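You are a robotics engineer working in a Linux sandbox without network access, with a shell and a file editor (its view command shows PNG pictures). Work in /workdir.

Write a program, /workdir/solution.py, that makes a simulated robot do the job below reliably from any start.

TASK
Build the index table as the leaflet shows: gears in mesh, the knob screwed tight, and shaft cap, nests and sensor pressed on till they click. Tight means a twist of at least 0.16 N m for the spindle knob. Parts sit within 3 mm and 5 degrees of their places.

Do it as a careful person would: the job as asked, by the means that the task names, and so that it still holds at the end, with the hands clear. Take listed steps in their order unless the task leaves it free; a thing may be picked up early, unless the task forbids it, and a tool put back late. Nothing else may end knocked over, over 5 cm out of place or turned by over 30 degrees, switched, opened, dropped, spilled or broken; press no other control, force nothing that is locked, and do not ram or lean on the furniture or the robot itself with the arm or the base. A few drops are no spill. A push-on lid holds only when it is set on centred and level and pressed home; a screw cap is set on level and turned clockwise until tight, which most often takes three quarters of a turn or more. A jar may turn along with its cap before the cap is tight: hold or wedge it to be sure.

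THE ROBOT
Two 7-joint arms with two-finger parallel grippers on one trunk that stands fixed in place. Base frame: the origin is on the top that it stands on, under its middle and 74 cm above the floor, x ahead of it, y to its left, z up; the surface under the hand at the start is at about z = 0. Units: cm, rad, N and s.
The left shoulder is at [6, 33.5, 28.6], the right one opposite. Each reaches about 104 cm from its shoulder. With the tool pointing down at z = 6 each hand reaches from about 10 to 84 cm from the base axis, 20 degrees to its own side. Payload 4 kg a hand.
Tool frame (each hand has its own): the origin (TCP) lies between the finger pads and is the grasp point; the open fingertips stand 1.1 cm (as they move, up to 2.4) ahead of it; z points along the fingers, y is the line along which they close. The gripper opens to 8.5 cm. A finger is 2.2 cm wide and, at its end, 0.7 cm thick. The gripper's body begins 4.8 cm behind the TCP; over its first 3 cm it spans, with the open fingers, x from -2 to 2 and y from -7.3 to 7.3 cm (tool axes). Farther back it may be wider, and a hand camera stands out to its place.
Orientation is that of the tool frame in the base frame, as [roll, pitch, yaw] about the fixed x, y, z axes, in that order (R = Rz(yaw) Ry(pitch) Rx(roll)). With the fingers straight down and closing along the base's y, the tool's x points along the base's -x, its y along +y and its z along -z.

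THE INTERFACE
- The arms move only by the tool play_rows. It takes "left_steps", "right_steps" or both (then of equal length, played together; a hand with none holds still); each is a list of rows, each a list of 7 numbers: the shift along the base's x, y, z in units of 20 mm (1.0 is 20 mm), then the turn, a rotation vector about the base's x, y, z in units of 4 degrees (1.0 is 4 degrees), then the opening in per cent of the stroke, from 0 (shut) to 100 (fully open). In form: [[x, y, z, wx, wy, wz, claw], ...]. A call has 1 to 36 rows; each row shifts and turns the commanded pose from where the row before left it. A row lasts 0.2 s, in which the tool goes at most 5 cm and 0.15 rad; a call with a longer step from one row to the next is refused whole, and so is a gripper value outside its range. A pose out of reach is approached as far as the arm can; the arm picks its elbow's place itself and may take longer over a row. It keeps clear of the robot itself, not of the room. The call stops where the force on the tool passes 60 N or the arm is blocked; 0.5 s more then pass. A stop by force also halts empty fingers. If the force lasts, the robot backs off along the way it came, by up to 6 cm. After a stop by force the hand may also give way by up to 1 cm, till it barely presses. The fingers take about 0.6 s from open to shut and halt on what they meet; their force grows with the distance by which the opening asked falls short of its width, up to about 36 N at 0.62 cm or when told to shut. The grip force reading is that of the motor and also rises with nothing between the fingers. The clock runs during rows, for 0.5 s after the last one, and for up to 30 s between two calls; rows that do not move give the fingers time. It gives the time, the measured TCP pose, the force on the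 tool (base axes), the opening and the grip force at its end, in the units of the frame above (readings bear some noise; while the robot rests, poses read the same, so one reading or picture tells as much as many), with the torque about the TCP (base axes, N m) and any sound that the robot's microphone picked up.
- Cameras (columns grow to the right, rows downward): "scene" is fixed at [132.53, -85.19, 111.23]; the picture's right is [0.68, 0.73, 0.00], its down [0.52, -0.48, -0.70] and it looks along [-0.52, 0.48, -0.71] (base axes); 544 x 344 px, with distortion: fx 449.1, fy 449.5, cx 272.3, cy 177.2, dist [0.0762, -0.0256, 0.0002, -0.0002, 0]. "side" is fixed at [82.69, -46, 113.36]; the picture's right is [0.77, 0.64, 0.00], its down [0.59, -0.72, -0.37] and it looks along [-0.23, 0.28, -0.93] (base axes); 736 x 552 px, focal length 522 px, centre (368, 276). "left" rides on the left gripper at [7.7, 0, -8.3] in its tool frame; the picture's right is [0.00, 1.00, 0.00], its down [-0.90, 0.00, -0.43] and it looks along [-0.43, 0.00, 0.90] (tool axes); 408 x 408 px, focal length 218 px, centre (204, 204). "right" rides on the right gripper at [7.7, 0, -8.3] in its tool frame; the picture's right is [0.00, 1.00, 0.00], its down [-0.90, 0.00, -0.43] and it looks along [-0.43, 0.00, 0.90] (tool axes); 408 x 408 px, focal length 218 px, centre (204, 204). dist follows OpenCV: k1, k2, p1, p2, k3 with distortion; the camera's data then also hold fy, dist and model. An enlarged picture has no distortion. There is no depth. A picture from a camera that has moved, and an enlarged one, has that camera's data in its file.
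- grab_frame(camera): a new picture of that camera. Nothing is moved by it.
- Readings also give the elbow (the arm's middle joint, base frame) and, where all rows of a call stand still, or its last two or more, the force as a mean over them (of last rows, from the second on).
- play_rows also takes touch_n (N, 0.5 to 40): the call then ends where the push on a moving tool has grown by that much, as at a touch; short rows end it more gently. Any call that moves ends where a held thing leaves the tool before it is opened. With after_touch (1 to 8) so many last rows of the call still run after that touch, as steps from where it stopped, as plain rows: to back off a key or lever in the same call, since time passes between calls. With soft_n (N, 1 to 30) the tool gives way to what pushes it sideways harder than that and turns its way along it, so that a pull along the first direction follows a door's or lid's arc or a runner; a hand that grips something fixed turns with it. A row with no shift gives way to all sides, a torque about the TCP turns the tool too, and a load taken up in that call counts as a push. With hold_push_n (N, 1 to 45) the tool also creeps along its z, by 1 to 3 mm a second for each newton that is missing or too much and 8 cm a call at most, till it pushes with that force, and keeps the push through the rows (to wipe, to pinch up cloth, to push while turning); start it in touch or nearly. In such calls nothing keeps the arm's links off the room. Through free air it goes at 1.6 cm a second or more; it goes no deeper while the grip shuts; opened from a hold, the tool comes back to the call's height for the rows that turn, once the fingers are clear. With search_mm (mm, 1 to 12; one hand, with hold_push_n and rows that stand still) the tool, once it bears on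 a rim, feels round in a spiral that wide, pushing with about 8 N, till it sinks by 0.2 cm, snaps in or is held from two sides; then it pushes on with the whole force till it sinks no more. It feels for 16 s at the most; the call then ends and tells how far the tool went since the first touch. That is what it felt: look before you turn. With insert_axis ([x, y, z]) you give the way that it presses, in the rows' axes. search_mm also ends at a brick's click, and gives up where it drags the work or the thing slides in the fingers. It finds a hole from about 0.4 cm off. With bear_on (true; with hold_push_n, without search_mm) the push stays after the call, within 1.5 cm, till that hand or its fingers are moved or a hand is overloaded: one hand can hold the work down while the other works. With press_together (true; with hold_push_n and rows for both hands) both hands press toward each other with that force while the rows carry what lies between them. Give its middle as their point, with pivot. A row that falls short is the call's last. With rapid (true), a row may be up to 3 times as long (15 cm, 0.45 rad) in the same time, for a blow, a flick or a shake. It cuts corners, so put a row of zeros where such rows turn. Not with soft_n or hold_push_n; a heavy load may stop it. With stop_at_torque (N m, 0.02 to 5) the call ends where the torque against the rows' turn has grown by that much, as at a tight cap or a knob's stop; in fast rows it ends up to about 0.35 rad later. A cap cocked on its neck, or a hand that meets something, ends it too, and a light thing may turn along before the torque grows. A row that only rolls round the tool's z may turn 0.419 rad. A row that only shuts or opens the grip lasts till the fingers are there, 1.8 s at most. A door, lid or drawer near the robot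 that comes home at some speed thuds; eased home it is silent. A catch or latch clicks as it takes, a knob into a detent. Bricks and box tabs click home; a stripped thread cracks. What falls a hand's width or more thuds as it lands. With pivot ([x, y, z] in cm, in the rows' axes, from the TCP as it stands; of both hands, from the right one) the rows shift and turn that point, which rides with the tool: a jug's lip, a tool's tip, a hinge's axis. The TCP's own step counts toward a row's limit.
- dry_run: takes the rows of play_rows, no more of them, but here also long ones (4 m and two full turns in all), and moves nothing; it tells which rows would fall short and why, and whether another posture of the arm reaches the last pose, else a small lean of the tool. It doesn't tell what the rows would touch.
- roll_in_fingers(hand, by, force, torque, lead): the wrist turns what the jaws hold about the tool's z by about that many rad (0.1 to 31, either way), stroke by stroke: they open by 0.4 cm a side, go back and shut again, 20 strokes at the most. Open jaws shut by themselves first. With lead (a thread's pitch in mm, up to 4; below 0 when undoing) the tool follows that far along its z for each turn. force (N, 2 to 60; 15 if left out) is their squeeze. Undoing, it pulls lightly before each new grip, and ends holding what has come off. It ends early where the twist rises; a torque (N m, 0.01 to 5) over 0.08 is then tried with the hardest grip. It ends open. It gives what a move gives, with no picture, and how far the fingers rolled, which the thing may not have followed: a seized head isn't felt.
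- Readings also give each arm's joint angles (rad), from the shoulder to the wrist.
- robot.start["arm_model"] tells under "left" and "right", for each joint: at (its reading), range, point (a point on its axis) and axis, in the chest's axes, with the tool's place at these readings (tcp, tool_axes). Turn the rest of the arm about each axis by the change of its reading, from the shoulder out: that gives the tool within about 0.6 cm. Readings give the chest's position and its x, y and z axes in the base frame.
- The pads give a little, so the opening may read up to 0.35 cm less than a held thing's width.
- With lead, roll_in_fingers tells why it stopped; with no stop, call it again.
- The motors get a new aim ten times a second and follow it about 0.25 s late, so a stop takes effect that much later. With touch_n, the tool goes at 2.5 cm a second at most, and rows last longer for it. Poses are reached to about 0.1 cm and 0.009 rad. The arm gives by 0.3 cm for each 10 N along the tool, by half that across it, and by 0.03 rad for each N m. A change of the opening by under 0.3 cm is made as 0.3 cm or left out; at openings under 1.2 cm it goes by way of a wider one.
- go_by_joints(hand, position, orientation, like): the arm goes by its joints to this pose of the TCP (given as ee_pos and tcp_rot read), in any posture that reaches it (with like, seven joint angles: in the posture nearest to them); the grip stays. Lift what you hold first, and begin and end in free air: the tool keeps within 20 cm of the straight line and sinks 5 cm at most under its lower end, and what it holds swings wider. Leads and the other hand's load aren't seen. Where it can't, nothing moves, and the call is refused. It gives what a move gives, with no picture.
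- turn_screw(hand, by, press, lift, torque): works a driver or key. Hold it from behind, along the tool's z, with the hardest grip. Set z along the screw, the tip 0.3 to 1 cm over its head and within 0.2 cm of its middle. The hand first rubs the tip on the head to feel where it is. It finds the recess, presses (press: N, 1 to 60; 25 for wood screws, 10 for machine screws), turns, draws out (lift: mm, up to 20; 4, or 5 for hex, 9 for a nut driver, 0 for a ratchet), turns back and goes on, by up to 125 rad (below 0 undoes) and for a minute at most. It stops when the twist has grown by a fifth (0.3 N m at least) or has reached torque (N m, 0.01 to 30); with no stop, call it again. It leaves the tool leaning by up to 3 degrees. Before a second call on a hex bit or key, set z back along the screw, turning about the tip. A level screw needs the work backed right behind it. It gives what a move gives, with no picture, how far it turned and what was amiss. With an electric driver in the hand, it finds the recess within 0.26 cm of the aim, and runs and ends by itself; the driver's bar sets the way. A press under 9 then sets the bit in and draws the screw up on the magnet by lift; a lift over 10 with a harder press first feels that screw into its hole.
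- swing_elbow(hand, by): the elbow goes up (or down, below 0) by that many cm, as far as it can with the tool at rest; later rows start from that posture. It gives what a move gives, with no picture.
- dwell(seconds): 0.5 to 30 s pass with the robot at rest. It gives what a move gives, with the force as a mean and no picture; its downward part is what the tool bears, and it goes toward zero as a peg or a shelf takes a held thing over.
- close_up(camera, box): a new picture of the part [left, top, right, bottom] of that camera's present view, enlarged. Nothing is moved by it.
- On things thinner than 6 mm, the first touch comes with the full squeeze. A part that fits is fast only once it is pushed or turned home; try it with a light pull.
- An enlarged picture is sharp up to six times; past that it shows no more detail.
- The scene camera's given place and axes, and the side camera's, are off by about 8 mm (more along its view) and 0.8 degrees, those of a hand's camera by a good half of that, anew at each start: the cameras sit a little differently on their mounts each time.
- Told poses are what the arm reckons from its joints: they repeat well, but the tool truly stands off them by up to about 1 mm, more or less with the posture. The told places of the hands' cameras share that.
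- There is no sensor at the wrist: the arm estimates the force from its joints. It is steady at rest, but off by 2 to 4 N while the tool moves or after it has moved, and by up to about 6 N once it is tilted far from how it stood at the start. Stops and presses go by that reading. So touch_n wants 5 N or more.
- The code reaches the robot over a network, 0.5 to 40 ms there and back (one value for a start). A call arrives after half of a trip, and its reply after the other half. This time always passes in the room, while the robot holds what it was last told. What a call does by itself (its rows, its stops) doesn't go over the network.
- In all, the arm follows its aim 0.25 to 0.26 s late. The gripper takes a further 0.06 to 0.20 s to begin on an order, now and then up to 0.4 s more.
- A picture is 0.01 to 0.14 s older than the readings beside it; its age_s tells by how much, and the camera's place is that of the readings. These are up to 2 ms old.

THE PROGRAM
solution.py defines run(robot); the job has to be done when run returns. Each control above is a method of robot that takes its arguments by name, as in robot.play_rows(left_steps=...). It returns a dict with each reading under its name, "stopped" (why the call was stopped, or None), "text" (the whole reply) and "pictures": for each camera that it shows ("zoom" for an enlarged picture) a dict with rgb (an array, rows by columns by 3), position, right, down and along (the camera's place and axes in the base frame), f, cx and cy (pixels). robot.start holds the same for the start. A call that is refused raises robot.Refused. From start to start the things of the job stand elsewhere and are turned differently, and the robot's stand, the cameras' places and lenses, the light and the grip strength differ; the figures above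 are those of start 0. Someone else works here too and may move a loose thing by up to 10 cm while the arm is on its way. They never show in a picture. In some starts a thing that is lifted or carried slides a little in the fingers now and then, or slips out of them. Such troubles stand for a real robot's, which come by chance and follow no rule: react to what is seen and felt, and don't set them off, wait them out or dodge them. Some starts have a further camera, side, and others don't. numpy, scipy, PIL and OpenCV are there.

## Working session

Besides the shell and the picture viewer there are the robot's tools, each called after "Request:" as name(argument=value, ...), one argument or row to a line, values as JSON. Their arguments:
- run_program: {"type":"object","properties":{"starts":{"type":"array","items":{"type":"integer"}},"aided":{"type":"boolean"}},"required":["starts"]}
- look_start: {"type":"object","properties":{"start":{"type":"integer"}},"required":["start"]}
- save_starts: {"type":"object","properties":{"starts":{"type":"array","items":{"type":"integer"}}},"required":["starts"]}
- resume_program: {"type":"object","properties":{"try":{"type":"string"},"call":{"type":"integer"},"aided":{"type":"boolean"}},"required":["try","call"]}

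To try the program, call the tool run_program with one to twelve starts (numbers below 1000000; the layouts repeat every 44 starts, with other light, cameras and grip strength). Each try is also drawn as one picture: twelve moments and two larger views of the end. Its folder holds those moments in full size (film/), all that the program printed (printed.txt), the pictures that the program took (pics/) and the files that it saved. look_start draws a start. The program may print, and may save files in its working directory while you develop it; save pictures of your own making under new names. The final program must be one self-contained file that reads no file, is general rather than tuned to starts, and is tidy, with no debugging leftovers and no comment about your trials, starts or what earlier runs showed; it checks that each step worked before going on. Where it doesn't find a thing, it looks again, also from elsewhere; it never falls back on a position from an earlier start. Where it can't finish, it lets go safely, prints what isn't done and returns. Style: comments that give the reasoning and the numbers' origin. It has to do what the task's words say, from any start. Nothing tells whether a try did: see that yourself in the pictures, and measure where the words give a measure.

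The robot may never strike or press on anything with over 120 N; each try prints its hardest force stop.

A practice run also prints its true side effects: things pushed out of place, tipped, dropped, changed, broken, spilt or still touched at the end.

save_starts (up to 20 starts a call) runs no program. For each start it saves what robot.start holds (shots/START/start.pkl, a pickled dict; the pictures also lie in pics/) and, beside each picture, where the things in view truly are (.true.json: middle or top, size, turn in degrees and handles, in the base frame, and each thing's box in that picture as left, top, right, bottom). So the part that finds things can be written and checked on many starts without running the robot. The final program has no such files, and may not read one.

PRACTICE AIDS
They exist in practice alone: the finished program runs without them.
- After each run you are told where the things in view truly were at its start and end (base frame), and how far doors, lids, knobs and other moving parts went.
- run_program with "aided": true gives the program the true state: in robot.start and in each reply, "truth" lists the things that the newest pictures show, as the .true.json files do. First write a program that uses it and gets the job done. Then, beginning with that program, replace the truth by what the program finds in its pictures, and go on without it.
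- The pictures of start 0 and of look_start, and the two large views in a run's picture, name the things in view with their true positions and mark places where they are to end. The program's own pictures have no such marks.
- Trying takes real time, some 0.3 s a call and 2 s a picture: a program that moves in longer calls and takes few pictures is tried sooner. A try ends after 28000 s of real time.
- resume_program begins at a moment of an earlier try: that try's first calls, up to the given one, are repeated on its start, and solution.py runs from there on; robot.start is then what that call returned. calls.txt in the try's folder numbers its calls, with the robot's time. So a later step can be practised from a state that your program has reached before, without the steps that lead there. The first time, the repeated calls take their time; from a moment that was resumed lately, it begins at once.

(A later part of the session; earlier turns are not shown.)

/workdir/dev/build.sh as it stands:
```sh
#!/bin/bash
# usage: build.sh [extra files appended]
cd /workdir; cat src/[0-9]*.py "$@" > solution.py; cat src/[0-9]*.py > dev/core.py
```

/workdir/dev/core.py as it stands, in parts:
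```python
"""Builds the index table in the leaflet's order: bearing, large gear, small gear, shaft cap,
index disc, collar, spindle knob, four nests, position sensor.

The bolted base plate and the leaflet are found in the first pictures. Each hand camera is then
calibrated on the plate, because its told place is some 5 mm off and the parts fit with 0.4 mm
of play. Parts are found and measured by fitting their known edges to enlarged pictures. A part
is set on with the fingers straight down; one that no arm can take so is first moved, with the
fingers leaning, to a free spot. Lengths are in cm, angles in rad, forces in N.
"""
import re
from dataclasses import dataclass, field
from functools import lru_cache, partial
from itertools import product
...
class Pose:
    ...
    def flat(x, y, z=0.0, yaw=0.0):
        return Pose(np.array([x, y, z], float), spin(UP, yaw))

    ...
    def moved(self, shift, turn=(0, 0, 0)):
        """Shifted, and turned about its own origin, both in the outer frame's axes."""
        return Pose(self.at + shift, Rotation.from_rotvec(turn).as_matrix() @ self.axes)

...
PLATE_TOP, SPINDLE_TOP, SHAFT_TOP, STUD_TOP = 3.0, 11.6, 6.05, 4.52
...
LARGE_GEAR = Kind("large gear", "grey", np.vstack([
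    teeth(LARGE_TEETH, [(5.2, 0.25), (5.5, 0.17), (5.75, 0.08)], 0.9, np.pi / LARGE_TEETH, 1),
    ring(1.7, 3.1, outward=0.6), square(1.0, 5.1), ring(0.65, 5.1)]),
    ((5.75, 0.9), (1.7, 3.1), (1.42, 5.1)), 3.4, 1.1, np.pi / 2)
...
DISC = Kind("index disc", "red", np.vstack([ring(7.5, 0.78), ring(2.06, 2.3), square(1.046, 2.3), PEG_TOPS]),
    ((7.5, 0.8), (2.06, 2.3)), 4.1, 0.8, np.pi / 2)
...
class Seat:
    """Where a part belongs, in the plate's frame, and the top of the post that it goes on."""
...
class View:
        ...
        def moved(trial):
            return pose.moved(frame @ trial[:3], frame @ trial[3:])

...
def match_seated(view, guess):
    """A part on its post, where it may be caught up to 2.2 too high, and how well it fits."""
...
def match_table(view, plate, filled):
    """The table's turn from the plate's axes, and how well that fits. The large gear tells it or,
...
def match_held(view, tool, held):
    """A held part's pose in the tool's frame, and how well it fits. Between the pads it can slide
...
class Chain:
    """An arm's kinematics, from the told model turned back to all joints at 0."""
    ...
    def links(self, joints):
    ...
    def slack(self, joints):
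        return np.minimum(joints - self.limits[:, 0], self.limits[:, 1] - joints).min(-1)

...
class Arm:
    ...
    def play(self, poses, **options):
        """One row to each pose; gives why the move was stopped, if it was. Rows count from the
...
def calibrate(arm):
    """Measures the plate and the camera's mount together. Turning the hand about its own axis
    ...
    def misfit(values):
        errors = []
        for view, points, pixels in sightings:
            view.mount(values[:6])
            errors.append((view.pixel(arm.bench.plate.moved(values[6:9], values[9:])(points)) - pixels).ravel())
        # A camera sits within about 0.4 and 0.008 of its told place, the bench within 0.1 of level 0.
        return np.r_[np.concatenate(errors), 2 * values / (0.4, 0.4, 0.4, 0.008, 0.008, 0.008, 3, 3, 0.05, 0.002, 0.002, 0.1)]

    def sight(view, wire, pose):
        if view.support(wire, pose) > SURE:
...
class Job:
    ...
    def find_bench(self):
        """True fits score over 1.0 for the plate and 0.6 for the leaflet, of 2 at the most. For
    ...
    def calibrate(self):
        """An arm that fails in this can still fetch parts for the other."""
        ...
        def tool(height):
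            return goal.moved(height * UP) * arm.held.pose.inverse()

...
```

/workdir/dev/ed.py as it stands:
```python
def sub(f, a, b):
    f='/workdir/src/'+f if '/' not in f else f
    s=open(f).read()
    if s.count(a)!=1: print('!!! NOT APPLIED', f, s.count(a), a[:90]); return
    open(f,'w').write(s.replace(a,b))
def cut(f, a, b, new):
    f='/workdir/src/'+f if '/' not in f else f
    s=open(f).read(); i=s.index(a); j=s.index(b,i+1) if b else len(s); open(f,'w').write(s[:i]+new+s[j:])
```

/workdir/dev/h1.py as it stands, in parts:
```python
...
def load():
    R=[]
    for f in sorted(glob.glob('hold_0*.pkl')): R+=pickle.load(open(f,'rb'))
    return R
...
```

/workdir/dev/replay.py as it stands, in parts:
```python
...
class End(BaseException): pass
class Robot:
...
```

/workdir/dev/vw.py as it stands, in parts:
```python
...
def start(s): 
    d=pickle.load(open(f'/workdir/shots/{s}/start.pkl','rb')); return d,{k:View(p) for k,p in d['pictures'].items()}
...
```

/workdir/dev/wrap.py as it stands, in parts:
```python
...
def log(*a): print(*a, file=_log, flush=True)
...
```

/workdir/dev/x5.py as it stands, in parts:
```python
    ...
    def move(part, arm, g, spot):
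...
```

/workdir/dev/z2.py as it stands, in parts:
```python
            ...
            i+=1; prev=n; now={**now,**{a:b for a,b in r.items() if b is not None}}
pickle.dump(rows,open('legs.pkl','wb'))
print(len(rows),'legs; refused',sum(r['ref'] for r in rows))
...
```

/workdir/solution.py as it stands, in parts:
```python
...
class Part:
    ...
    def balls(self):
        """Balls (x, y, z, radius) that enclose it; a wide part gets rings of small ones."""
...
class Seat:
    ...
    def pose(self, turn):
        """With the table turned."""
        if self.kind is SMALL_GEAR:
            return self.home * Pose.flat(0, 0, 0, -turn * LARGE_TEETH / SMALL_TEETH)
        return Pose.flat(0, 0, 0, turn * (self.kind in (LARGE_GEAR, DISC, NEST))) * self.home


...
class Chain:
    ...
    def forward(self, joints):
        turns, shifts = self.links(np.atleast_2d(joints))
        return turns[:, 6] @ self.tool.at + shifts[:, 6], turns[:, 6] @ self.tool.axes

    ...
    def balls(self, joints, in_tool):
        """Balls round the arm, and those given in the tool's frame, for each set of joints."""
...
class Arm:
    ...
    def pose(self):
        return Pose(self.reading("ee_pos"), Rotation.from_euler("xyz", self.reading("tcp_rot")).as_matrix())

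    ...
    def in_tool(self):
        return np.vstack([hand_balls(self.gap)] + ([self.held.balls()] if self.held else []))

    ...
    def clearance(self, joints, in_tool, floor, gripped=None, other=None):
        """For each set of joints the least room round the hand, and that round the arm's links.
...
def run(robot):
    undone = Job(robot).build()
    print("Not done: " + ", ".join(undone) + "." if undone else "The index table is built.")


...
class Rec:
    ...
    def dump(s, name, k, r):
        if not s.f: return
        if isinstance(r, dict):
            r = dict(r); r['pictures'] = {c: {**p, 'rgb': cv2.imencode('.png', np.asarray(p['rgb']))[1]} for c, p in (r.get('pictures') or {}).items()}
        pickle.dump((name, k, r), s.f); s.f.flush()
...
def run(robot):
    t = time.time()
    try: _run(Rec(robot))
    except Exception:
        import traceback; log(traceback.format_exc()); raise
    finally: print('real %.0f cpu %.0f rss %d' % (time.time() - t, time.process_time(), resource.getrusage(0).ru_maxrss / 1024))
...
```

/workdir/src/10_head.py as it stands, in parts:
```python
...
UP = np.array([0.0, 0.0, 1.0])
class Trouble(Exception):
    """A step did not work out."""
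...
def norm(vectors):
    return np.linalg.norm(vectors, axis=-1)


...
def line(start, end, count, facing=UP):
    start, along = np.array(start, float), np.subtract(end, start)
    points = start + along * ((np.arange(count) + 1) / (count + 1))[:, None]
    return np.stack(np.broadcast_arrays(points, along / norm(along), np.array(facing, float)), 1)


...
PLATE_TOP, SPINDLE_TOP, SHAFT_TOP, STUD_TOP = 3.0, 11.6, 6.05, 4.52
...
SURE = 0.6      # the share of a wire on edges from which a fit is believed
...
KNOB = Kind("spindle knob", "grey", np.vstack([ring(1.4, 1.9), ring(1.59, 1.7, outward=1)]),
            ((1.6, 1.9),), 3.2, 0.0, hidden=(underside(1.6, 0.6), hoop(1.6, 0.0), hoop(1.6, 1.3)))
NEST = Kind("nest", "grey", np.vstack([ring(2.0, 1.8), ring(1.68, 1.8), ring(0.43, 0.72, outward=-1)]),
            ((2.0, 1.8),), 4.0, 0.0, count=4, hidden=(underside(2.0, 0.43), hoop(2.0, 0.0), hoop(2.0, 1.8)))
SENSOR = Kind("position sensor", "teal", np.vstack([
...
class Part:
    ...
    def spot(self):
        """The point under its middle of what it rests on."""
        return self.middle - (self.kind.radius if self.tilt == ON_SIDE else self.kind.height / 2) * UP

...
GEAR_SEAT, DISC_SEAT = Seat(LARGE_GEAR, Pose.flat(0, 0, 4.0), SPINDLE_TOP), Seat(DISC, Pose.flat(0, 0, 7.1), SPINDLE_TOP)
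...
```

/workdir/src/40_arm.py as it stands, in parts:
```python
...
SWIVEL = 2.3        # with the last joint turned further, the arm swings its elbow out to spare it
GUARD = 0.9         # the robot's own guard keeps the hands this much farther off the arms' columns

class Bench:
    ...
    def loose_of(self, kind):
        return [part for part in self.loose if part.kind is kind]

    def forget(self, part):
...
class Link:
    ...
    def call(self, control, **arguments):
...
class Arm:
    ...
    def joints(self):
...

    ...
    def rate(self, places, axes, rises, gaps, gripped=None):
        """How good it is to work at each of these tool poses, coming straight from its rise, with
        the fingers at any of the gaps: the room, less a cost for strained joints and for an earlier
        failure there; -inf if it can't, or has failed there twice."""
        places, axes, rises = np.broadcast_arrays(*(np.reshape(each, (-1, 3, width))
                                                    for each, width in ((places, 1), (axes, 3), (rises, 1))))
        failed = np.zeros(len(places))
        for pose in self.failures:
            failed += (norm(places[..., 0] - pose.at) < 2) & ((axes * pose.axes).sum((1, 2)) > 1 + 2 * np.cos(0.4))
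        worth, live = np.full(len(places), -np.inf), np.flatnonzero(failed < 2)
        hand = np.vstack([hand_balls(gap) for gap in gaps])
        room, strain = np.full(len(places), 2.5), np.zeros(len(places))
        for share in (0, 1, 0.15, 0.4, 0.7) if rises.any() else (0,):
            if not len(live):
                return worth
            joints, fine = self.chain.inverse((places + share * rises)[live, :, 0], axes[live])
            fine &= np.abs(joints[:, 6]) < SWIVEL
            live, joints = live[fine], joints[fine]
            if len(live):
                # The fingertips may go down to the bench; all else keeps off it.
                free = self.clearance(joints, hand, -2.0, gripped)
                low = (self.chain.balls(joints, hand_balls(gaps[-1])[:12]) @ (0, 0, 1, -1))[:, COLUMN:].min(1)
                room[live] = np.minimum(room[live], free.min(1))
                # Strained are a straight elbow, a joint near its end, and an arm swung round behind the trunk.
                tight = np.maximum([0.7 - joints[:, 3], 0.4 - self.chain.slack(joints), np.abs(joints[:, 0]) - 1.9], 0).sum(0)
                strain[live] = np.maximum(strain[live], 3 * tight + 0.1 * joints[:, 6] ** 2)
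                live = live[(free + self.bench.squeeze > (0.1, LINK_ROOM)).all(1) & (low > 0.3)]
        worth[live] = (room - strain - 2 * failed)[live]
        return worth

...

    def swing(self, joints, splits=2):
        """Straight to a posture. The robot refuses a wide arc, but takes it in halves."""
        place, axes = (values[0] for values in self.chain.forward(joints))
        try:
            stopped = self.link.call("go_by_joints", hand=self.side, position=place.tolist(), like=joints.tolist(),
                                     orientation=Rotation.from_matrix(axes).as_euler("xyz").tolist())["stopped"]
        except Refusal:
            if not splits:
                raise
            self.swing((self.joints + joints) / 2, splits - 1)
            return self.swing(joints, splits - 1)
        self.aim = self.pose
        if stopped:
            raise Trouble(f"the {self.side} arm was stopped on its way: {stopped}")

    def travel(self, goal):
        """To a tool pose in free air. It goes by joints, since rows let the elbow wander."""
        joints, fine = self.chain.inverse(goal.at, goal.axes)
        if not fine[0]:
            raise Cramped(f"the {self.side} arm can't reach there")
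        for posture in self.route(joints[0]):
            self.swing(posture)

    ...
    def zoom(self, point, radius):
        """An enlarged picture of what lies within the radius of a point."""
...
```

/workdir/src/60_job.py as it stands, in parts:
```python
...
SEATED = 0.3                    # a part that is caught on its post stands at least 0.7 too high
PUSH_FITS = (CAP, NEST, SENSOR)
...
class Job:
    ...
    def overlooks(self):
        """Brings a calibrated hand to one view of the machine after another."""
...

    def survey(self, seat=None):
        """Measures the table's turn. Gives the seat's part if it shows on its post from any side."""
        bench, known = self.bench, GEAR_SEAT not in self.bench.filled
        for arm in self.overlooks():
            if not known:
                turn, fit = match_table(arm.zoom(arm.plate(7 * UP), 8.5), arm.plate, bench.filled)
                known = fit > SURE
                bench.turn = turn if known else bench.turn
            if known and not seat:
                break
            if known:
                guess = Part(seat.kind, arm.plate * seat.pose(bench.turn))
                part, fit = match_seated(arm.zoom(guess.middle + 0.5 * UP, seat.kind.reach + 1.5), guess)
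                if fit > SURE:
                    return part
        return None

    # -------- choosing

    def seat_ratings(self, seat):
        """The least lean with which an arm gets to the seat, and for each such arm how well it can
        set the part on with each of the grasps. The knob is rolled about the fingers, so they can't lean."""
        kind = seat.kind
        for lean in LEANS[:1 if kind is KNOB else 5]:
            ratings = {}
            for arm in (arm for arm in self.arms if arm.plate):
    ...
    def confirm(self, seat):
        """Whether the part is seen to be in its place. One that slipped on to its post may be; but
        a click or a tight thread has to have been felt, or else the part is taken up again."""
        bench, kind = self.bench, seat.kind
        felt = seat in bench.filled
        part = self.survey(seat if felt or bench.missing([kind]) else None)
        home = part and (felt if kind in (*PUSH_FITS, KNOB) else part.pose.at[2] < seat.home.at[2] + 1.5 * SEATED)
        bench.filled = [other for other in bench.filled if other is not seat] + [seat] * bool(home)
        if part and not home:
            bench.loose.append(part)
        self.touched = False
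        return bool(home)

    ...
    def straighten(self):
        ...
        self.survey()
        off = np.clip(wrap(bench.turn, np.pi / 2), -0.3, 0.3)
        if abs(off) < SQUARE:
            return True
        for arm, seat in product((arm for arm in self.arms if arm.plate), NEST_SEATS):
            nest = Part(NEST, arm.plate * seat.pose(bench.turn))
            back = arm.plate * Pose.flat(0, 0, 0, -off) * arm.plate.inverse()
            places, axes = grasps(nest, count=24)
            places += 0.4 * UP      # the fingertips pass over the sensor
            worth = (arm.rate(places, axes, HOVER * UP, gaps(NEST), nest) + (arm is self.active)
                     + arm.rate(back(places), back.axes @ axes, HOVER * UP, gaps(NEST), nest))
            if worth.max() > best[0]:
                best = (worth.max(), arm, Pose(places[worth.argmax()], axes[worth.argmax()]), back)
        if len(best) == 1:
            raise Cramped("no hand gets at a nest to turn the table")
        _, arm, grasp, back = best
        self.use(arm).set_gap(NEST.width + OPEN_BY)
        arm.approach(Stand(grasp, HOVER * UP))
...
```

```bash
cd /workdir/dev; export OMP_NUM_THREADS=1; cat > z5.py <<'EOF'
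import pickle,numpy as np
from core import *
np.set_printoptions(precision=2,suppress=True,linewidth=200)
rows=pickle.load(open('legs.pkl','rb'))
def show(r): print('REF' if r['ref'] else 'ok ',r['run'][2:].replace('start',''),r['i'],r['side'][0],'dev %2.0f'%r['dev'],r['a'],r['like'], '' if r['ref'] else '%.1f'%(r['dt']-.6-2.65*np.abs(r['b']-r['a']).max()))
for r in rows:
    if r['ref']: show(r)
c=[r for r in rows if not r['ref'] and r['a'][5]*r['like'][5]<0]
print(len(c),'accepted crossing q6=0; with both |q6|>0.3:')
for r in [r for r in c if min(abs(r['a'][5]),abs(r['like'][5]))>.3][:40]: show(r)
EOF
python z5.py
```

```text
REF 1_83 576 l dev 20 [-0.38 -0.11  0.04  1.94 -0.18  1.2   1.07] [ 1.42 -0.82  0.    1.01 -0.11  1.74 -0.08] 
REF 1_83 577 l dev  7 [ 0.52 -0.46  0.02  1.48 -0.15  1.47  0.5 ] [ 1.42 -0.82  0.    1.01 -0.11  1.74 -0.08] 
REF 4_1 95 r dev  7 [-0.21 -0.3   0.01  2.23  0.31  0.38 -0.24] [-0.12  0.57  0.    2.27  0.91 -0.56 -0.34] 
REF 4_1 109 r dev 12 [ 1.19  0.74  0.01  2.12 -1.53 -0.91  0.35] [ 0.61 -0.19  0.    1.98 -0.27  0.3   0.9 ] 
REF 4_1 110 r dev  3 [ 0.89  0.27 -0.01  2.05 -0.9  -0.3   0.63] [ 0.61 -0.19  0.    1.98 -0.27  0.3   0.9 ] 
REF 4_1 198 l dev 18 [ 0.2   0.18 -0.02  2.09  0.9  -0.07  1.38] [-1.9   0.68  0.    2.36  1.45 -0.92 -0.12] 
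REF 4_26 69 r dev 13 [-0.42 -0.1  -0.    1.89  0.61  0.25 -0.42] [-0.23  0.73  0.    2.11  1.52 -0.88 -0.38] 
REF 4_26 69 r dev  3 [-0.42 -0.1  -0.    1.89  0.61  0.25 -0.42] [-0.33  0.31 -0.    2.    1.06 -0.31 -0.4 ] 
REF 4_26 116 l dev  7 [-0.31 -0.1   0.01  1.91 -1.    0.28  0.28] [ 0.14  0.71  0.    2.22 -1.35 -0.87  0.26] 
REF 4_26 116 l dev  2 [-0.31 -0.1   0.01  1.91 -1.    0.28  0.28] [-0.09  0.3   0.01  2.07 -1.17 -0.29  0.27] 
REF 4_26 132 r dev  7 [-0.26 -0.21  0.01  2.17  0.51  0.2  -0.19] [-0.58  0.69  0.    2.31  1.21 -0.87 -0.17] 
REF 4_26 132 r dev  2 [-0.26 -0.21  0.01  2.17  0.51  0.2  -0.19] [-0.42  0.24  0.01  2.24  0.86 -0.34 -0.18] 
REF 4_26 149 l dev  9 [-0.77 -0.14  0.07  2.1   0.76  0.23  0.07] [-1.41  0.68  0.    2.45  1.42 -0.93 -0.02] 
REF 4_26 149 l dev  2 [-0.77 -0.14  0.07  2.1   0.76  0.23  0.07] [-1.09  0.27  0.03  2.27  1.09 -0.35  0.02] 
REF 4_26 248 l dev 18 [1.23 0.57 0.03 0.92 0.68 0.23 0.99] [ 0.27  0.84  0.    2.15  1.38 -1.06 -0.17] 
REF 4_26 266 l dev 19 [ 0.65  0.07 -0.5   1.71 -0.61  0.39  0.54] [ 0.43  0.83  0.    2.3   1.15 -1.08 -0.02] 
REF 4_3 54 l dev  7 [-0.13 -0.19 -0.01  2.08  0.75  0.15 -0.2 ] [-0.61  0.74  0.    2.06  1.41 -0.83 -0.42] 
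REF 4_3 54 l dev  2 [-0.13 -0.19 -0.01  2.08  0.75  0.15 -0.2 ] [-0.37  0.28 -0.01  2.07  1.08 -0.34 -0.31] 
REF 4_3 70 r dev  8 [ 0.78 -0.18 -0.01  2.18 -1.22  0.18 -0.05] [ 0.89  0.68  0.    2.41 -1.46 -0.92  0.07] 
REF 4_3 86 l dev 10 [-0.36  0.2  -0.02  2.15 -0.01  0.79  0.01] [-1.88  0.5   0.    2.33  1.5  -0.76 -0.22] 
REF 4_3 117 r dev  9 [-0.41 -0.16  0.04  2.12  0.35  0.18 -0.31] [-0.63  0.68  0.    2.39  1.21 -0.9  -0.09] 
REF 4_3 117 r dev  2 [-0.41 -0.16  0.04  2.12  0.35  0.18 -0.31] [-0.52  0.26  0.02  2.25  0.78 -0.36 -0.2 ] 
REF 4_3 247 l dev  2 [-0.38  0.62  0.01  1.8  -0.78  0.57 -1.56] [-0.1   0.49  0.    2.02 -1.12 -0.2  -0.51] 
REF 4_3 316 l dev  7 [ 0.89  0.17 -0.1   2.1   0.76 -0.04  1.56] [ 0.56  0.83  0.    2.25  1.56 -1.09 -0.07] 
REF 4_3 430 l dev 22 [-1.83  0.58 -0.01  2.32  1.53 -0.76 -0.34] [ 0.37  0.04 -0.    1.82  0.13  1.28 -0.12] 
REF 4_3 473 l dev 19 [-0.55  0.58  0.06  2.33 -1.2  -0.66  0.29] [ 0.26 -0.33  0.    2.28 -0.77  0.74  0.08] 
REF 4_8 66 l dev 11 [ 0.76 -0.13  0.01  2.02  0.64  0.23  0.09] [ 0.95  0.69  0.    2.32  1.25 -0.88 -0.16] 
REF 4_8 66 l dev  3 [ 0.76 -0.13  0.01  2.02  0.64  0.23  0.09] [ 0.86  0.28  0.01  2.17  0.94 -0.33 -0.03] 
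REF 4_8 82 l dev  8 [-0.23  0.66  0.01  1.84 -0.64  1.08 -0.63] [-0.13 -0.24  0.    2.29  0.31  0.03 -0.33] 
REF 4_8 99 l dev  5 [ 0.12 -0.31 -0.02  2.29 -1.3   0.23  0.24] [ 1.13  0.58  0.    2.22 -1.5  -0.68  0.49] 
REF 7_99 293 r dev 15 [ 0.33  1.18  0.02  0.71  0.09  0.46 -0.13] [ 0.75  0.51  0.    2.35 -1.56 -0.76  0.41] 
REF 9_119 314 l dev 13 [ 0.01  0.13  0.    1.87 -0.17  0.85 -0.77] [ 1.34  0.84  0.    2.11 -1.45 -1.06  0.22] 
REF 0_123 159 l dev 12 [ 1.18  0.23 -0.06  1.95 -0.46  0.57  0.04] [ 1.35  0.85  0.    2.11 -1.45 -1.06  0.21] 
REF 0_126 508 l dev  7 [ 0.61  0.52 -0.01  1.82 -0.72  0.53 -0.71] [ 1.28  0.66  0.    2.08 -1.47 -0.89  0.02] 
88 accepted crossing q6=0; with both |q6|>0.3:
ok  1_44 66 r dev 26 [-1.06  0.06  0.15  2.03 -0.01  1.05  0.02] [ 0.08  1.08  0.    1.3   0.29 -0.37 -0.22] 0.9
ok  1_44 81 r dev  7 [ 1.    0.16 -0.03  2.27  0.98 -0.47 -0.1 ] [ 0.9   0.51 -0.    1.95  0.46  0.69  0.01] 0.3
ok  4_1 60 r dev 12 [ 0.54  0.53 -0.    2.43 -1.25 -0.7   0.25] [-1.2   0.06  0.    2.03  0.    1.05  0.  ] 1.1
ok  4_1 78 l dev  7 [ 0.05  0.23  0.02  2.02 -0.96 -0.39 -0.03] [-0.78  0.23  0.    2.28 -0.39  0.63  0.06] 0.3
ok  4_1 206 l dev  8 [-1.37  0.5   0.    2.23  1.28 -0.82 -0.1 ] [-0.85  0.25  0.    2.15  0.11  0.74  0.25] 0.5
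ok  4_1 487 r dev 15 [ 1.43  0.26 -0.04  1.39  0.41  1.4  -1.36] [-0.13  0.59  0.    2.29  0.85 -0.61 -0.27] 0.5
ok  4_1 494 r dev  3 [-0.04  0.53 -0.    2.19  0.69 -0.41 -0.05] [ 0.58  0.49 -0.    1.87 -0.42  0.55 -0.6 ] 1.0
ok  4_26 78 r dev  7 [-0.27  0.73 -0.04  2.11  1.52 -0.86 -0.37] [ 1.03  0.25 -0.    2.15  0.08  0.74 -0.23] 0.6
ok  4_26 92 r dev 14 [ 0.66  0.55  0.05  2.37 -1.39 -0.67  0.32] [-1.2   0.06  0.    2.03  0.    1.05  0.  ] 1.2
ok  4_26 100 l dev  8 [-0.77  0.18  0.06  2.08  0.43  0.68  0.04] [-1.21  0.51  0.    2.34  1.28 -0.73 -0.17] 0.8
ok  4_26 124 l dev  8 [ 0.18  0.7   0.05  2.22 -1.35 -0.83  0.25] [-1.2   0.06  0.    2.03 -0.    1.05  0.  ] 1.2
ok  4_26 140 r dev 20 [-0.61  0.69 -0.03  2.31  1.21 -0.86 -0.16] [-1.2   0.06  0.    2.03  0.    1.05  0.  ] 1.2
ok  4_26 266 l dev  3 [ 0.65  0.07 -0.5   1.71 -0.61  0.39  0.54] [ 0.54  0.45 -0.25  2.    0.27 -0.35  0.26] 0.1
ok  4_3 62 l dev 23 [-0.63  0.74 -0.04  2.06  1.41 -0.81 -0.42] [-1.2   0.06  0.    2.03  0.    1.05  0.  ] 0.9
ok  4_3 96 l dev  7 [-0.85  0.56 -0.01  2.12  1.3  -0.64 -0.21] [ 0.2   0.51 -0.    1.83  0.21  0.8  -0.06] 0.5
ok  4_3 109 l dev  8 [-0.48  0.68  0.05  2.38 -1.1  -0.86  0.07] [-1.2   0.06  0.    2.03  0.    1.05  0.  ] 1.2
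ok  4_3 134 r dev 28 [-0.56  0.58 -0.02  2.34  1.27 -0.7  -0.29] [-0.91 -0.36  0.    2.07 -0.47  1.53  1.8 ] 5.0
ok  4_3 146 r dev 21 [ 0.19  0.37  0.03  1.18 -0.01  1.53 -0.1 ] [-0.54  0.58  0.    2.34  1.27 -0.71 -0.3 ] 0.7
ok  4_3 152 r dev 28 [-0.56  0.58 -0.02  2.35  1.25 -0.7  -0.28] [-1.23 -0.57  0.    2.33 -0.57  1.42  1.67] 5.2
ok  4_3 172 r dev 16 [ 0.29  0.32 -0.01  1.35  0.14  1.49  1.35] [-0.54  0.58  0.    2.35  1.26 -0.71 -0.29] 1.3
ok  4_3 179 r dev  5 [-0.37  0.45 -0.03  2.23  1.08 -0.44 -0.19] [ 0.78  0.45 -0.    1.86  0.84  0.8   0.21] 1.0
ok  4_3 424 l dev 10 [-1.12  0.08  0.13  2.29  0.28  0.63  0.04] [-1.83  0.57  0.    2.33  1.52 -0.76 -0.33] 0.4
ok  4_3 467 l dev  9 [-1.11  0.06  0.1   2.03 -0.01  1.05  0.02] [-0.59  0.58  0.    2.33 -1.21 -0.69  0.31] 0.6
ok  4_8 92 l dev 17 [ 0.35  0.25 -0.01  1.9   0.69 -0.33 -0.16] [-0.58  0.23  0.    2.15 -0.06  0.76 -0.39] 0.4
ok  4_8 106 l dev  8 [ 1.14  0.58  0.01  2.22 -1.51 -0.68  0.5 ] [-0.17  0.35  0.    2.15 -0.63  0.4   0.25] 0.5
ok  4_8 131 r dev  3 [ 0.59  0.36  0.02  2.07 -0.5   0.41  0.29] [ 0.54  0.59  0.    2.22 -0.83 -0.51  0.36] 0.3
ok  4_8 139 r dev  7 [ 0.57  0.59  0.04  2.21 -0.82 -0.49  0.33] [ 0.5  -0.44  0.    2.43 -0.27  0.56  0.43] 3.0
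ok  7_103 73 r dev 11 [ 0.2   1.13  0.01  0.84 -0.06  0.37  0.07] [-0.16  0.63  0.    2.07  1.15 -0.52 -0.58] 2.3
ok  7_103 79 r dev 14 [-0.18  0.63 -0.03  2.07  1.15 -0.5  -0.57] [ 0.09  0.79  0.    1.26 -0.    1.09 -0.35] 0.6
ok  7_112 90 r dev  6 [ 0.32  1.13  0.01  0.84  0.04  0.38 -0.08] [ 0.58  0.72  0.    1.73 -0.72 -0.44  0.23] 0.7
ok  7_112 97 r dev  6 [ 0.6   0.55  0.01  2.31 -1.39 -0.7   0.38] [ 0.21  0.38  0.    1.83 -0.44  0.42  0.34] 0.4
ok  7_115 94 r dev  7 [-0.35  0.86 -0.05  2.01  0.95 -0.92 -0.22] [-0.14  0.73 -0.    1.22  0.29  0.62 -0.24] 0.5
ok  7_99 300 r dev  7 [ 0.78  0.51  0.04  2.35 -1.57 -0.74  0.41] [ 0.54  0.23  0.    1.96 -0.54  0.45  0.22] 0.4
ok  9_119 321 l dev  8 [ 1.29  0.81  0.02  2.08 -1.41 -0.95  0.21] [ 1.15  0.47  0.    1.69 -0.47  0.42  0.21] 0.5
ok  0_123 167 l dev  8 [ 1.11  0.72 -0.    1.9  -1.3  -0.71  0.07] [ 1.02  0.7   0.    1.31 -0.65  0.8  -0.16] 0.4
ok  0_123 175 l dev 17 [ 0.99  0.51  0.    1.09  0.13  0.45 -0.4 ] [ 0.43  0.83  0.    2.29  1.15 -1.08 -0.02] 1.6
ok  0_123 182 l dev 12 [ 1.05  0.35 -0.04  1.68  0.66 -0.57 -0.02] [ 0.98  0.67  0.    1.54  0.    0.93 -0.05] 0.5
ok  0_126 516 l dev 19 [ 1.39  0.77  0.02  2.33 -1.39 -1.07  0.05] [ 0.7   0.5   0.    1.34 -0.02  0.59 -0.03] 0.5
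ok  0_131 192 l dev  8 [-0.56  0.18  0.05  2.26 -0.09  0.7  -0.09] [-0.53  0.56  0.    2.32  0.72 -0.56 -0.25] 0.7
ok  0_131 198 l dev  4 [-0.55  0.56 -0.03  2.32  0.69 -0.55 -0.21] [-0.43  0.47 -0.    1.69  0.21  0.53 -0.01] 0.4
```

```bash
cd /workdir/dev; export OMP_NUM_THREADS=1; cat > z6.py <<'EOF'
import pickle,numpy as np
from core import *
np.set_printoptions(precision=3,suppress=True,linewidth=200)
rows=pickle.load(open('legs.pkl','rb'))
def jac(ch,q):
    turns,shifts=ch.links(q); tip=turns[:,6]@ch.tool.at+shifts[:,6]
    about=np.einsum("nkij,kj->nki",turns,ch.axis); through=np.einsum("nkij,kj->nki",turns,ch.point)+shifts
    return np.concatenate([np.cross(about,tip[:,None]-through)/100,about],2)
for r in rows:
    q=np.linspace(r['a'],r['like'],61); s=np.linalg.svd(jac(r['chain'],q),compute_uv=False)
    r['s']=s[:,-1].min(); r['se']=min(s[0,-1],s[-1,-1]); r['m']=s.prod(1).min(); r['cross']=r['a'][5]*r['like'][5]<0
for key in 's','m':
    print(key,'refused',np.sort([r[key] for r in rows if r['ref']]))
    print(key,'accepted crossing',np.sort([r[key] for r in rows if not r['ref'] and r['cross']]))
    print(key,'accepted other',np.sort([r[key] for r in rows if not r['ref'] and not r['cross']])[:40])
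print(np.percentile([r['s'] for r in rows],[1,5,25,50]))
EOF
python z6.py
```

```text
s refused [0.003 0.003 0.003 0.004 0.004 0.004 0.005 0.005 0.006 0.006 0.006 0.006 0.007 0.007 0.008 0.01  0.01  0.012 0.012 0.015 0.027 0.029 0.038 0.044 0.046 0.05  0.052 0.057 0.06  0.063 0.068 0.084 0.136
 0.136]
s accepted crossing [0.001 0.003 0.003 0.003 0.004 0.004 0.005 0.006 0.006 0.006 0.007 0.007 0.008 0.008 0.008 0.01  0.012 0.014 0.015 0.015 0.028 0.028 0.028 0.033 0.037 0.038 0.039 0.04  0.041 0.041 0.042 0.043 0.044
 0.046 0.046 0.046 0.046 0.046 0.049 0.05  0.051 0.051 0.052 0.052 0.054 0.054 0.054 0.057 0.057 0.057 0.058 0.058 0.058 0.06  0.06  0.06  0.062 0.062 0.062 0.063 0.063 0.063 0.065 0.067 0.068 0.069
 0.071 0.071 0.074 0.075 0.075 0.075 0.078 0.087 0.087 0.09  0.09  0.096 0.096 0.1   0.1   0.104 0.105 0.106 0.108 0.114 0.137 0.146]
s accepted other [0.007 0.008 0.012 0.012 0.014 0.015 0.017 0.017 0.018 0.019 0.026 0.027 0.029 0.032 0.032 0.034 0.035 0.037 0.038 0.039 0.039 0.04  0.042 0.044 0.045 0.045 0.046 0.047 0.047 0.047 0.047 0.048 0.048
 0.048 0.048 0.048 0.048 0.049 0.05  0.05 ]
m refused [0.001 0.001 0.001 0.001 0.001 0.001 0.001 0.001 0.001 0.001 0.001 0.002 0.002 0.002 0.002 0.003 0.003 0.003 0.003 0.003 0.007 0.008 0.008 0.011 0.012 0.016 0.016 0.019 0.019 0.021 0.026 0.026 0.045
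 0.054]
m accepted crossing [0.    0.001 0.001 0.001 0.001 0.001 0.001 0.001 0.001 0.002 0.002 0.002 0.002 0.002 0.002 0.003 0.003 0.003 0.003 0.003 0.005 0.006 0.007 0.008 0.009 0.01  0.01  0.01  0.011 0.011 0.011 0.011 0.011
 0.011 0.011 0.012 0.012 0.013 0.014 0.014 0.014 0.015 0.015 0.016 0.016 0.016 0.016 0.016 0.016 0.017 0.018 0.018 0.019 0.019 0.019 0.019 0.019 0.019 0.019 0.02  0.02  0.021 0.021 0.021 0.021 0.021
 0.022 0.023 0.024 0.024 0.025 0.025 0.026 0.026 0.027 0.027 0.028 0.028 0.03  0.032 0.034 0.035 0.039 0.042 0.042 0.044 0.045 0.045]
m accepted other [0.002 0.002 0.003 0.003 0.003 0.003 0.004 0.004 0.004 0.005 0.005 0.007 0.007 0.007 0.007 0.007 0.008 0.008 0.008 0.009 0.01  0.011 0.011 0.011 0.011 0.011 0.012 0.012 0.012 0.012 0.012 0.012 0.013
 0.013 0.013 0.014 0.014 0.014 0.015 0.015]
[0.012 0.067 0.138 0.171]
```

```bash
cd /workdir; grep -h REFUSED runs/*/dev.txt | sed 's/[0-9.]\+/N/g' | sort | uniq -c; cd dev; python - <<'EOF'
import pickle,numpy as np
rows=pickle.load(open('legs.pkl','rb')); print(rows[0]['chain'].limits.T)
# timing of legs that follow another leg at once (no computing between)
R=[r for r in rows if r['prev']=='go_by_joints' and not r['ref'] and not r['stop']]
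D=np.array([np.abs(r['b']-r['a']) for r in R]); T=np.array([r['dt'] for r in R])
for j in range(7):
    m=(D.argmax(1)==j)&(np.sort(D,1)[:,-2]<.7*D.max(1))
    if m.sum()>5:
        p=np.polyfit(D[m,j],T[m],1); res=T[m]-np.polyval(p,D[m,j]); print(j+1,m.sum(),p.round(2),np.percentile(res,[5,50,95]).round(2))
EOF
```

```text
     34    REFUSED go_by_joints it found no way there; nothing moved
[[-3.05433 -2.19911 -3.05433  0.03491 -3.05433 -2.04204 -3.05433]
 [ 3.05433  2.19911  3.05433  2.53073  3.05433  2.04204  3.05433]]
1 168 [2.56 0.7 ] [-0.16 -0.01  0.21]
2 29 [2.48 0.74] [-0.06 -0.02  0.12]
4 38 [2.56 0.72] [-0.09 -0.03  0.09]
6 32 [2.94 0.72] [-0.13 -0.02  0.28]
7 170 [2.87 0.74] [-0.08 -0.01  0.1 ]
```

```bash
cd /workdir; grep -n -B3 -A1 "no free way" runs/020_start125/dev.txt | cut -c1-120 | head -50; cd dev; export OMP_NUM_THREADS=1; cat > z7.py <<'EOF'
import sys,os,numpy as np
os.environ['REPLAY']='1'
from replay import *
import importlib.util
spec=importlib.util.spec_from_file_location('sol',sys.argv[2] if len(sys.argv)>2 else '/workdir/solution.py'); S=importlib.util.module_from_spec(spec); sys.modules['sol']=S; spec.loader.exec_module(S)
S.log=lambda *a:None
_route=S.Arm.route; cnt=[0]
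def route(self,goal):
    try: return _route(self,goal)
    except S.Cramped:
        room=lambda q:self.clearance(np.atleast_2d(q),self.in_tool(),S.TALLEST,other=self.other.balls())
        print(S._n,self.side,'from',self.joints,self.pose.at,room(self.joints),'to',goal,self.chain.forward(goal)[0],room(goal),'other',self.other.joints,self.other.pose.at,flush=True)
        import pickle; self.link.robot=None; pickle.dump((self,goal),open('/tmp/stuck%s.pkl'%os.environ.get('K',''),'wb')); raise End('dumped')
S.Arm.route=route
try: S.run(Robot('../runs/'+sys.argv[1]))
except End as e: print(e)
EOF
time python z7.py 020_start125
```

```text
17-  blob #53 grey [ 48.29 -20.56] w 2.9 -> None
18-  blob #54 grey [ 2.05 30.45] w 2.6 -> None
19-  blob #55 grey [ 5.3  28.36] w 2.0 -> None
20:  TROUBLE the left arm finds no free way
21-  blob #57 grey [ 48.4  -20.52] w 3.1 -> None
22-  blob #58 grey [ 2.14 30.43] w 2.6 -> None
23-  blob #59 grey [ 5.39 28.34] w 1.8 -> None
24:  TROUBLE the left arm finds no free way
25-  blob #61 grey [ 48.4  -20.52] w 3.1 -> None
26-  blob #62 grey [ 2.14 30.43] w 2.6 -> None
27-  blob #63 grey [ 5.24 28.37] w 2.0 -> None
28:  TROUBLE the left arm finds no free way
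29-  blob #65 grey [ 48.4  -20.52] w 3.1 -> None
30-  blob #66 grey [ 2.14 30.43] w 2.6 -> None
31-  blob #67 grey [ 5.24 28.37] w 2.0 -> None
32:  TROUBLE the left arm finds no free way
33-  blob #69 grey [ 48.4  -20.52] w 3.1 -> None
34-  blob #70 grey [ 2.14 30.43] w 2.6 -> None
35-  blob #71 grey [ 5.25 28.38] w 2.0 -> None
36:  TROUBLE the left arm finds no free way
37-  blob #73 grey [ 48.4  -20.52] w 3.1 -> None
38-  blob #74 grey [ 2.14 30.43] w 2.6 -> None
39-  blob #75 grey [ 5.24 28.37] w 2.0 -> None
40:  TROUBLE the left arm finds no free way
41-  blob #77 grey [ 48.4  -20.52] w 3.1 -> None
42-  blob #78 grey [ 2.14 30.43] w 2.6 -> None
43-  blob #79 grey [ 5.54 28.31] w 2.0 -> None
44:  TROUBLE the left arm finds no free way
45-  blob #81 grey [ 48.4  -20.52] w 3.1 -> None
46-  blob #82 grey [ 2.14 30.43] w 2.6 -> None
47-  blob #83 grey [ 5.39 28.34] w 2.3 -> None
48:  TROUBLE the left arm finds no free way
49-  blob #85 grey [ 48.4  -20.52] w 3.1 -> None
50-  blob #86 grey [ 2.14 30.43] w 2.6 -> None
51-  blob #87 grey [ 5.24 28.37] w 2.0 -> None
52:  TROUBLE the left arm finds no free way
53-  blob #89 grey [ 48.4  -20.52] w 3.1 -> None
54-  blob #90 grey [ 2.14 30.43] w 2.6 -> None
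55-  blob #91 grey [ 5.39 28.34] w 2.3 -> None
56:  TROUBLE the left arm finds no free way
57-STEP bearing t 100.7
[55] left from [ 1.2   0.7  -0.01  0.53  0.18  1.85 -1.19] [ 31.42 -19.98  40.83] [[13.38 11.37]] to [2.5  0.54 0.   1.22 0.08 1.61 0.33] [[-29.22   3.99  28.89]] [[12.94  5.38]] other [-1.67  0.06  0.14  2.03 -0.01  1.05  0.02] [ -0.85 -62.22  24.02]
real 48 cpu 40 rss 252
dumped
real	0m50.293s
user	0m39.928s
sys	0m0.374s
```

```bash
cd /workdir; cat dev/ed.py; cp -r src /tmp/src_v4; PYTHONPATH=dev python - <<'EOF'
from ed import *
import re
def rep(f,a,b):
    s=open('src/'+f).read(); assert s.count(a)==1,(f,a,s.count(a)); open('src/'+f,'w').write(s.replace(a,b))
s=open('src/40_arm.py').read()
a=s.index('    def swing('); b=s.index('    def travel(')
s=s[:a]+'''    def swing(self, joints, splits=3):
        """Straight to a posture. Where that would bow out by 20 or sink by 5, the robot takes a way
        of its own, whatever stands there; so a wide arc is made in parts, as is a refused move."""
        way = np.linspace(self.joints, joints, 11)
        places, axes = self.chain.forward(way)
        bow = norm(places - np.linspace(places[0], places[-1], len(way))).max()
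        if bow < 14 and places[:, 2].min() > places[[0, -1], 2].min() - 3:
            try:
                reply = self.link.call("go_by_joints", hand=self.side, position=places[-1].tolist(),
                                       orientation=Rotation.from_matrix(axes[-1]).as_euler("xyz").tolist(),
                                       like=joints.tolist())
            except Refusal:
                if not splits:
                    raise
                splits -= 1
            else:
                self.aim = self.pose
                if reply["stopped"]:
                    raise Trouble(f"the {self.side} arm was stopped on its way: {reply['stopped']}")
                return
        # It halts near the middle, but not with two of the wrist's axes in line.
        self.swing(max(way[[5, 4, 6, 3, 7]], key=lambda posture: min(abs(posture[5]), 0.3)), splits)
        self.swing(joints, splits)

'''+s[b:]
open('src/40_arm.py','w').write(s)
rep('40_arm.py','''        return [part for part in self.loose if part.kind is kind]
''','''        """One that has fallen on to the machine is in the way, so it alone is given."""
        parts = [part for part in self.loose if part.kind is kind]
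        return [part for part in parts if part.spot[2] > PLATE_TOP - 0.5] or parts
''')
rep('50_look.py','''    fine &= np.abs(joints[:, 6]) < SWIVEL
''','''    fine &= np.abs(joints[:, 6]) < SWIVEL
    fine &= joints[:, 0] * np.sign(arm.chain.shoulder[1]) < PAST_TRUNK
''')
rep('40_arm.py','''GUARD = 0.9 ''','''PAST_TRUNK = 1.9    # with the first joint turned further inward, the arm has to get round the trunk's pole
GUARD = 0.9 ''')
rep('40_arm.py','''                tight = np.maximum([0.7 - joints[:, 3], 0.4 - self.chain.slack(joints), np.abs(joints[:, 0]) - 1.9], 0).sum(0)
                strain[live] = np.maximum(strain[live], 3 * tight + 0.1 * joints[:, 6] ** 2)
''','''                tight = [0.7 - joints[:, 3], 0.4 - self.chain.slack(joints), np.abs(joints[:, 0]) - PAST_TRUNK]
                strain[live] = np.maximum(strain[live], 3 * np.maximum(tight, 0).sum(0) + 0.1 * joints[:, 6] ** 2)
''')
rep('10_head.py','''            ((2.0, 1.8),), 4.0, 0.0, count=4,''','''            ((2.0, 1.8),), 4.0, 0.25, count=4,''')
rep('60_job.py','''            places += 0.4 * UP      # the fingertips pass over the sensor
''','')
s=open('src/60_job.py').read()
a=s.index('    def survey('); b=s.index('    # -------- choosing')
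s=s[:a]+'''    def survey(self, seat=None):
        """Measures the table's turn. Gives the seat's part if it shows on its post from any side."""
        bench, measured, seen = self.bench, GEAR_SEAT not in self.bench.filled, None
        for arm in self.overlooks():
            if not measured:
                turn, fit = match_table(arm.zoom(arm.plate(7 * UP), 8.5), arm.plate, bench.filled)
                measured = fit > SURE
                bench.turn = turn if measured else bench.turn
            if seat and not seen:
                guess = Part(seat.kind, arm.plate * seat.pose(bench.turn))
                part, fit = match_seated(arm.zoom(guess.middle + 0.5 * UP, seat.kind.reach + 1.5), guess)
                seen = part if fit > SURE else None
            if measured and (seen or not seat):
                break
        return seen

'''+s[b:]
open('src/60_job.py','w').write(s)
rep('60_job.py','''        home = part and (felt if kind in (*PUSH_FITS, KNOB) else part.pose.at[2] < seat.home.at[2] + 1.5 * SEATED)
''','''        home = part and part.pose.at[2] < seat.home.at[2] + 1.5 * SEATED and (felt or kind not in (*PUSH_FITS, KNOB))
''')
EOF
grep -h match_seated runs/019_*/dev.txt runs/020_*/dev.txt | python -c "
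import sys,re,numpy as np
v=np.array([[float(x) for x in re.findall(r'-?\d+\.\d*',l.split('[',1)[1])] for l in sys.stdin]); g=v[v[:,3]>.6]
print(len(v),len(g),'z',np.sort(g[:,2])[[0,1,2,5,-10,-6,-5,-4,-3,-2,-1]],'fit',np.sort(g[:,3])[:12],'rejected',np.sort(v[v[:,3]<=.6][:,3])[-12:])"
grep -h match_table runs/019_*/dev.txt runs/020_*/dev.txt | awk '{print $NF}' | sort -n | head -30 | tr '\n' ' '
```

```text
def sub(f, a, b):
    f='/workdir/src/'+f if '/' not in f else f
    s=open(f).read()
    if s.count(a)!=1: print('!!! NOT APPLIED', f, s.count(a), a[:90]); return
    open(f,'w').write(s.replace(a,b))
def cut(f, a, b, new):
    f='/workdir/src/'+f if '/' not in f else f
    s=open(f).read(); i=s.index(a); j=s.index(b,i+1) if b else len(s); open(f,'w').write(s[:i]+new+s[j:])
282 161 z [-0.24 -0.23 -0.22 -0.21  0.07  0.12  0.12  0.15  0.17  0.18  1.78] fit [0.76 0.76 0.77 0.77 0.79 0.79 0.79 0.79 0.79 0.79 0.79 0.79] rejected [0.14 0.14 0.14 0.15 0.15 0.15 0.15 0.16 0.18 0.18 0.18 0.22]
0.07 0.11 0.12 0.13 0.15 0.15 0.15 0.17 0.17 0.53 0.54 0.63 0.64 0.65 0.66 0.66 0.66 0.69 0.71 0.71 0.71 0.73 0.73 0.73 0.73 0.74 0.74 0.74 0.75 0.75 
```

```bash
cd /workdir; dev/build.sh dev/wrap.py; cd dev; OMP_NUM_THREADS=1 python - <<'EOF'
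from core import *
import pickle,glob
out=[]
for f in sorted(glob.glob('../shots/*/start.pkl')):
    st=pickle.load(open(f,'rb'))
    for s in 'left','right':
        c=Chain(st,s); q=np.array(st[s+'_joint angles']); P,A=c.forward(np.array([q,q+np.eye(7)[6]*.1]))
        out.append((Rotation.from_matrix(A[1]@A[0].T).as_rotvec()@A[0][:,2],q[6],P[0,2],q[3]))
out=np.array(out); print(len(out)); print(out.min(0).round(2),out.max(0).round(2)); print(np.sort(out[:,1]).round(1)[::6])
EOF
cd ..; awk 'length>120{print FILENAME": "FNR": "$0}' src/*.py
```

```text
88
[-0.1  -2.68 26.73  0.62] [ 0.1   2.63 39.82  1.77]
[-2.7 -2.6 -2.5 -2.5 -2.4 -2.3  2.3  2.3  2.3  2.3  2.4  2.4  2.5  2.5
  2.6]
src/10_head.py: 343: GEAR_SEAT, DISC_SEAT = Seat(LARGE_GEAR, Pose.flat(0, 0, 4.0), SPINDLE_TOP), Seat(DISC, Pose.flat(0, 0, 7.1), SPINDLE_TOP)
src/40_arm.py: 256:         nodes += random.uniform(0.1, 0.7, (count, 1)) * random.normal(size=(count, 7)) * (0.8, 0.7, 0, 0.8, 0.3, 0.6, 0.3)
src/50_look.py: 36:         return np.r_[np.concatenate(errors), 2 * values / (0.4, 0.4, 0.4, 0.008, 0.008, 0.008, 3, 3, 0.05, 0.002, 0.002, 0.1)]
src/60_job.py: 80:                 arm.line(arm.aim.moved(0 * UP, -0.7 * np.sign(self.link.robot.start[f"{arm.side}_joint angles"][6]) * arm.aim.axes[:, 2]))
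src/60_job.py: 286:         pose, fit = match_held(arm.zoom(arm.pose(arm.held.middle), kind.radius + kind.height / 2 + 0.7), arm.pose, arm.held)
src/60_job.py: 315:             reply = self.link.call("roll_in_fingers", hand=arm.side, by=by, force=30, lead=1.25 * np.sign(by), **options)
```

```bash
cd /workdir; PYTHONPATH=dev python - <<'EOF'
from ed import *
sub('60_job.py','''                arm.line(arm.aim.moved(0 * UP, -0.7 * np.sign(self.link.robot.start[f"{arm.side}_joint angles"][6]) * arm.aim.axes[:, 2]))
''','''                arm.swing(arm.joints - (0, 0, 0, 0, 0, 0, 0.7) * np.sign(arm.joints))
''')
sub('10_head.py','''GEAR_SEAT, DISC_SEAT = Seat(LARGE_GEAR, Pose.flat(0, 0, 4.0), SPINDLE_TOP), Seat(DISC, Pose.flat(0, 0, 7.1), SPINDLE_TOP)
''','''GEAR_SEAT = Seat(LARGE_GEAR, Pose.flat(0, 0, 4.0), SPINDLE_TOP)
DISC_SEAT = Seat(DISC, Pose.flat(0, 0, 7.1), SPINDLE_TOP)
''')
sub('40_arm.py','''        nodes += random.uniform(0.1, 0.7, (count, 1)) * random.normal(size=(count, 7)) * (0.8, 0.7, 0, 0.8, 0.3, 0.6, 0.3)
''','''        spread = random.uniform(0.1, 0.7, (count, 1)) * (0.8, 0.7, 0, 0.8, 0.3, 0.6, 0.3)
        nodes += spread * random.normal(size=(count, 7))
''')
sub('50_look.py','''        # A camera sits within about 0.4 and 0.008 of its told place, the bench within 0.1 of level 0.
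        return np.r_[np.concatenate(errors), 2 * values / (0.4, 0.4, 0.4, 0.008, 0.008, 0.008, 3, 3, 0.05, 0.002, 0.002, 0.1)]
''','''        # A camera sits within about 0.4 and 0.008 of its told place, the bench within 0.1 of level 0.
        spread = (0.4, 0.4, 0.4, 0.008, 0.008, 0.008, 3, 3, 0.05, 0.002, 0.002, 0.1)
        return np.r_[np.concatenate(errors), 2 * values / spread]
''')
sub('60_job.py','''        pose, fit = match_held(arm.zoom(arm.pose(arm.held.middle), kind.radius + kind.height / 2 + 0.7), arm.pose, arm.held)
''','''        view = arm.zoom(arm.pose(arm.held.middle), kind.radius + kind.height / 2 + 0.7)
        pose, fit = match_held(view, arm.pose, arm.held)
''')
sub('60_job.py','''            reply = self.link.call("roll_in_fingers", hand=arm.side, by=by, force=30, lead=1.25 * np.sign(by), **options)
''','''            lead = 1.25 * np.sign(by)
            reply = self.link.call("roll_in_fingers", hand=arm.side, by=by, force=30, lead=lead, **options)
''')
cut('10_head.py','"""Builds','import re','''"""Builds the index table in the leaflet's order: bearing, large gear, small gear, shaft cap,
index disc, collar, spindle knob, four nests, position sensor.

The bolted base plate and the leaflet are found in the first pictures. Each hand camera is then
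calibrated on the plate, because its told place is some 5 mm off and the parts fit with 0.4 mm
of play. Parts are found and measured by fitting their known edges to enlarged pictures. A part
is set on with the fingers straight down; one that no arm can take so, or that has fallen over,
is first moved with the fingers leaning. A step counts as done once its part is seen in place
and, where there is one, its click was heard or its twist reached; else it is tried anew from
wherever the part now lies. Lengths are in cm, angles in rad, forces in N.
"""
''')
EOF
cat > dev/x9.py <<'EOF'


# ======== dev: the first pictures are taken as not good enough
_fp = find_plate; _calls = [0]
def find_plate(views):
    pose, fit = _fp(views); _calls[0] += 1; log('   plate', pose.at, np.degrees(pose.yaw), len(views))
    return pose, fit * (_calls[0] > 3)
def _build(self):
    self.find_bench(); self.calibrate(); log('calibrated', [a.plate and a.plate.at for a in self.arms]); return []
Job.build = _build
EOF
dev/build.sh dev/wrap.py dev/x9.py; python dev/undef.py dev/core.py | grep -v "unused local"
```

```text
unused globals ['run']
unused methods []
long []
```

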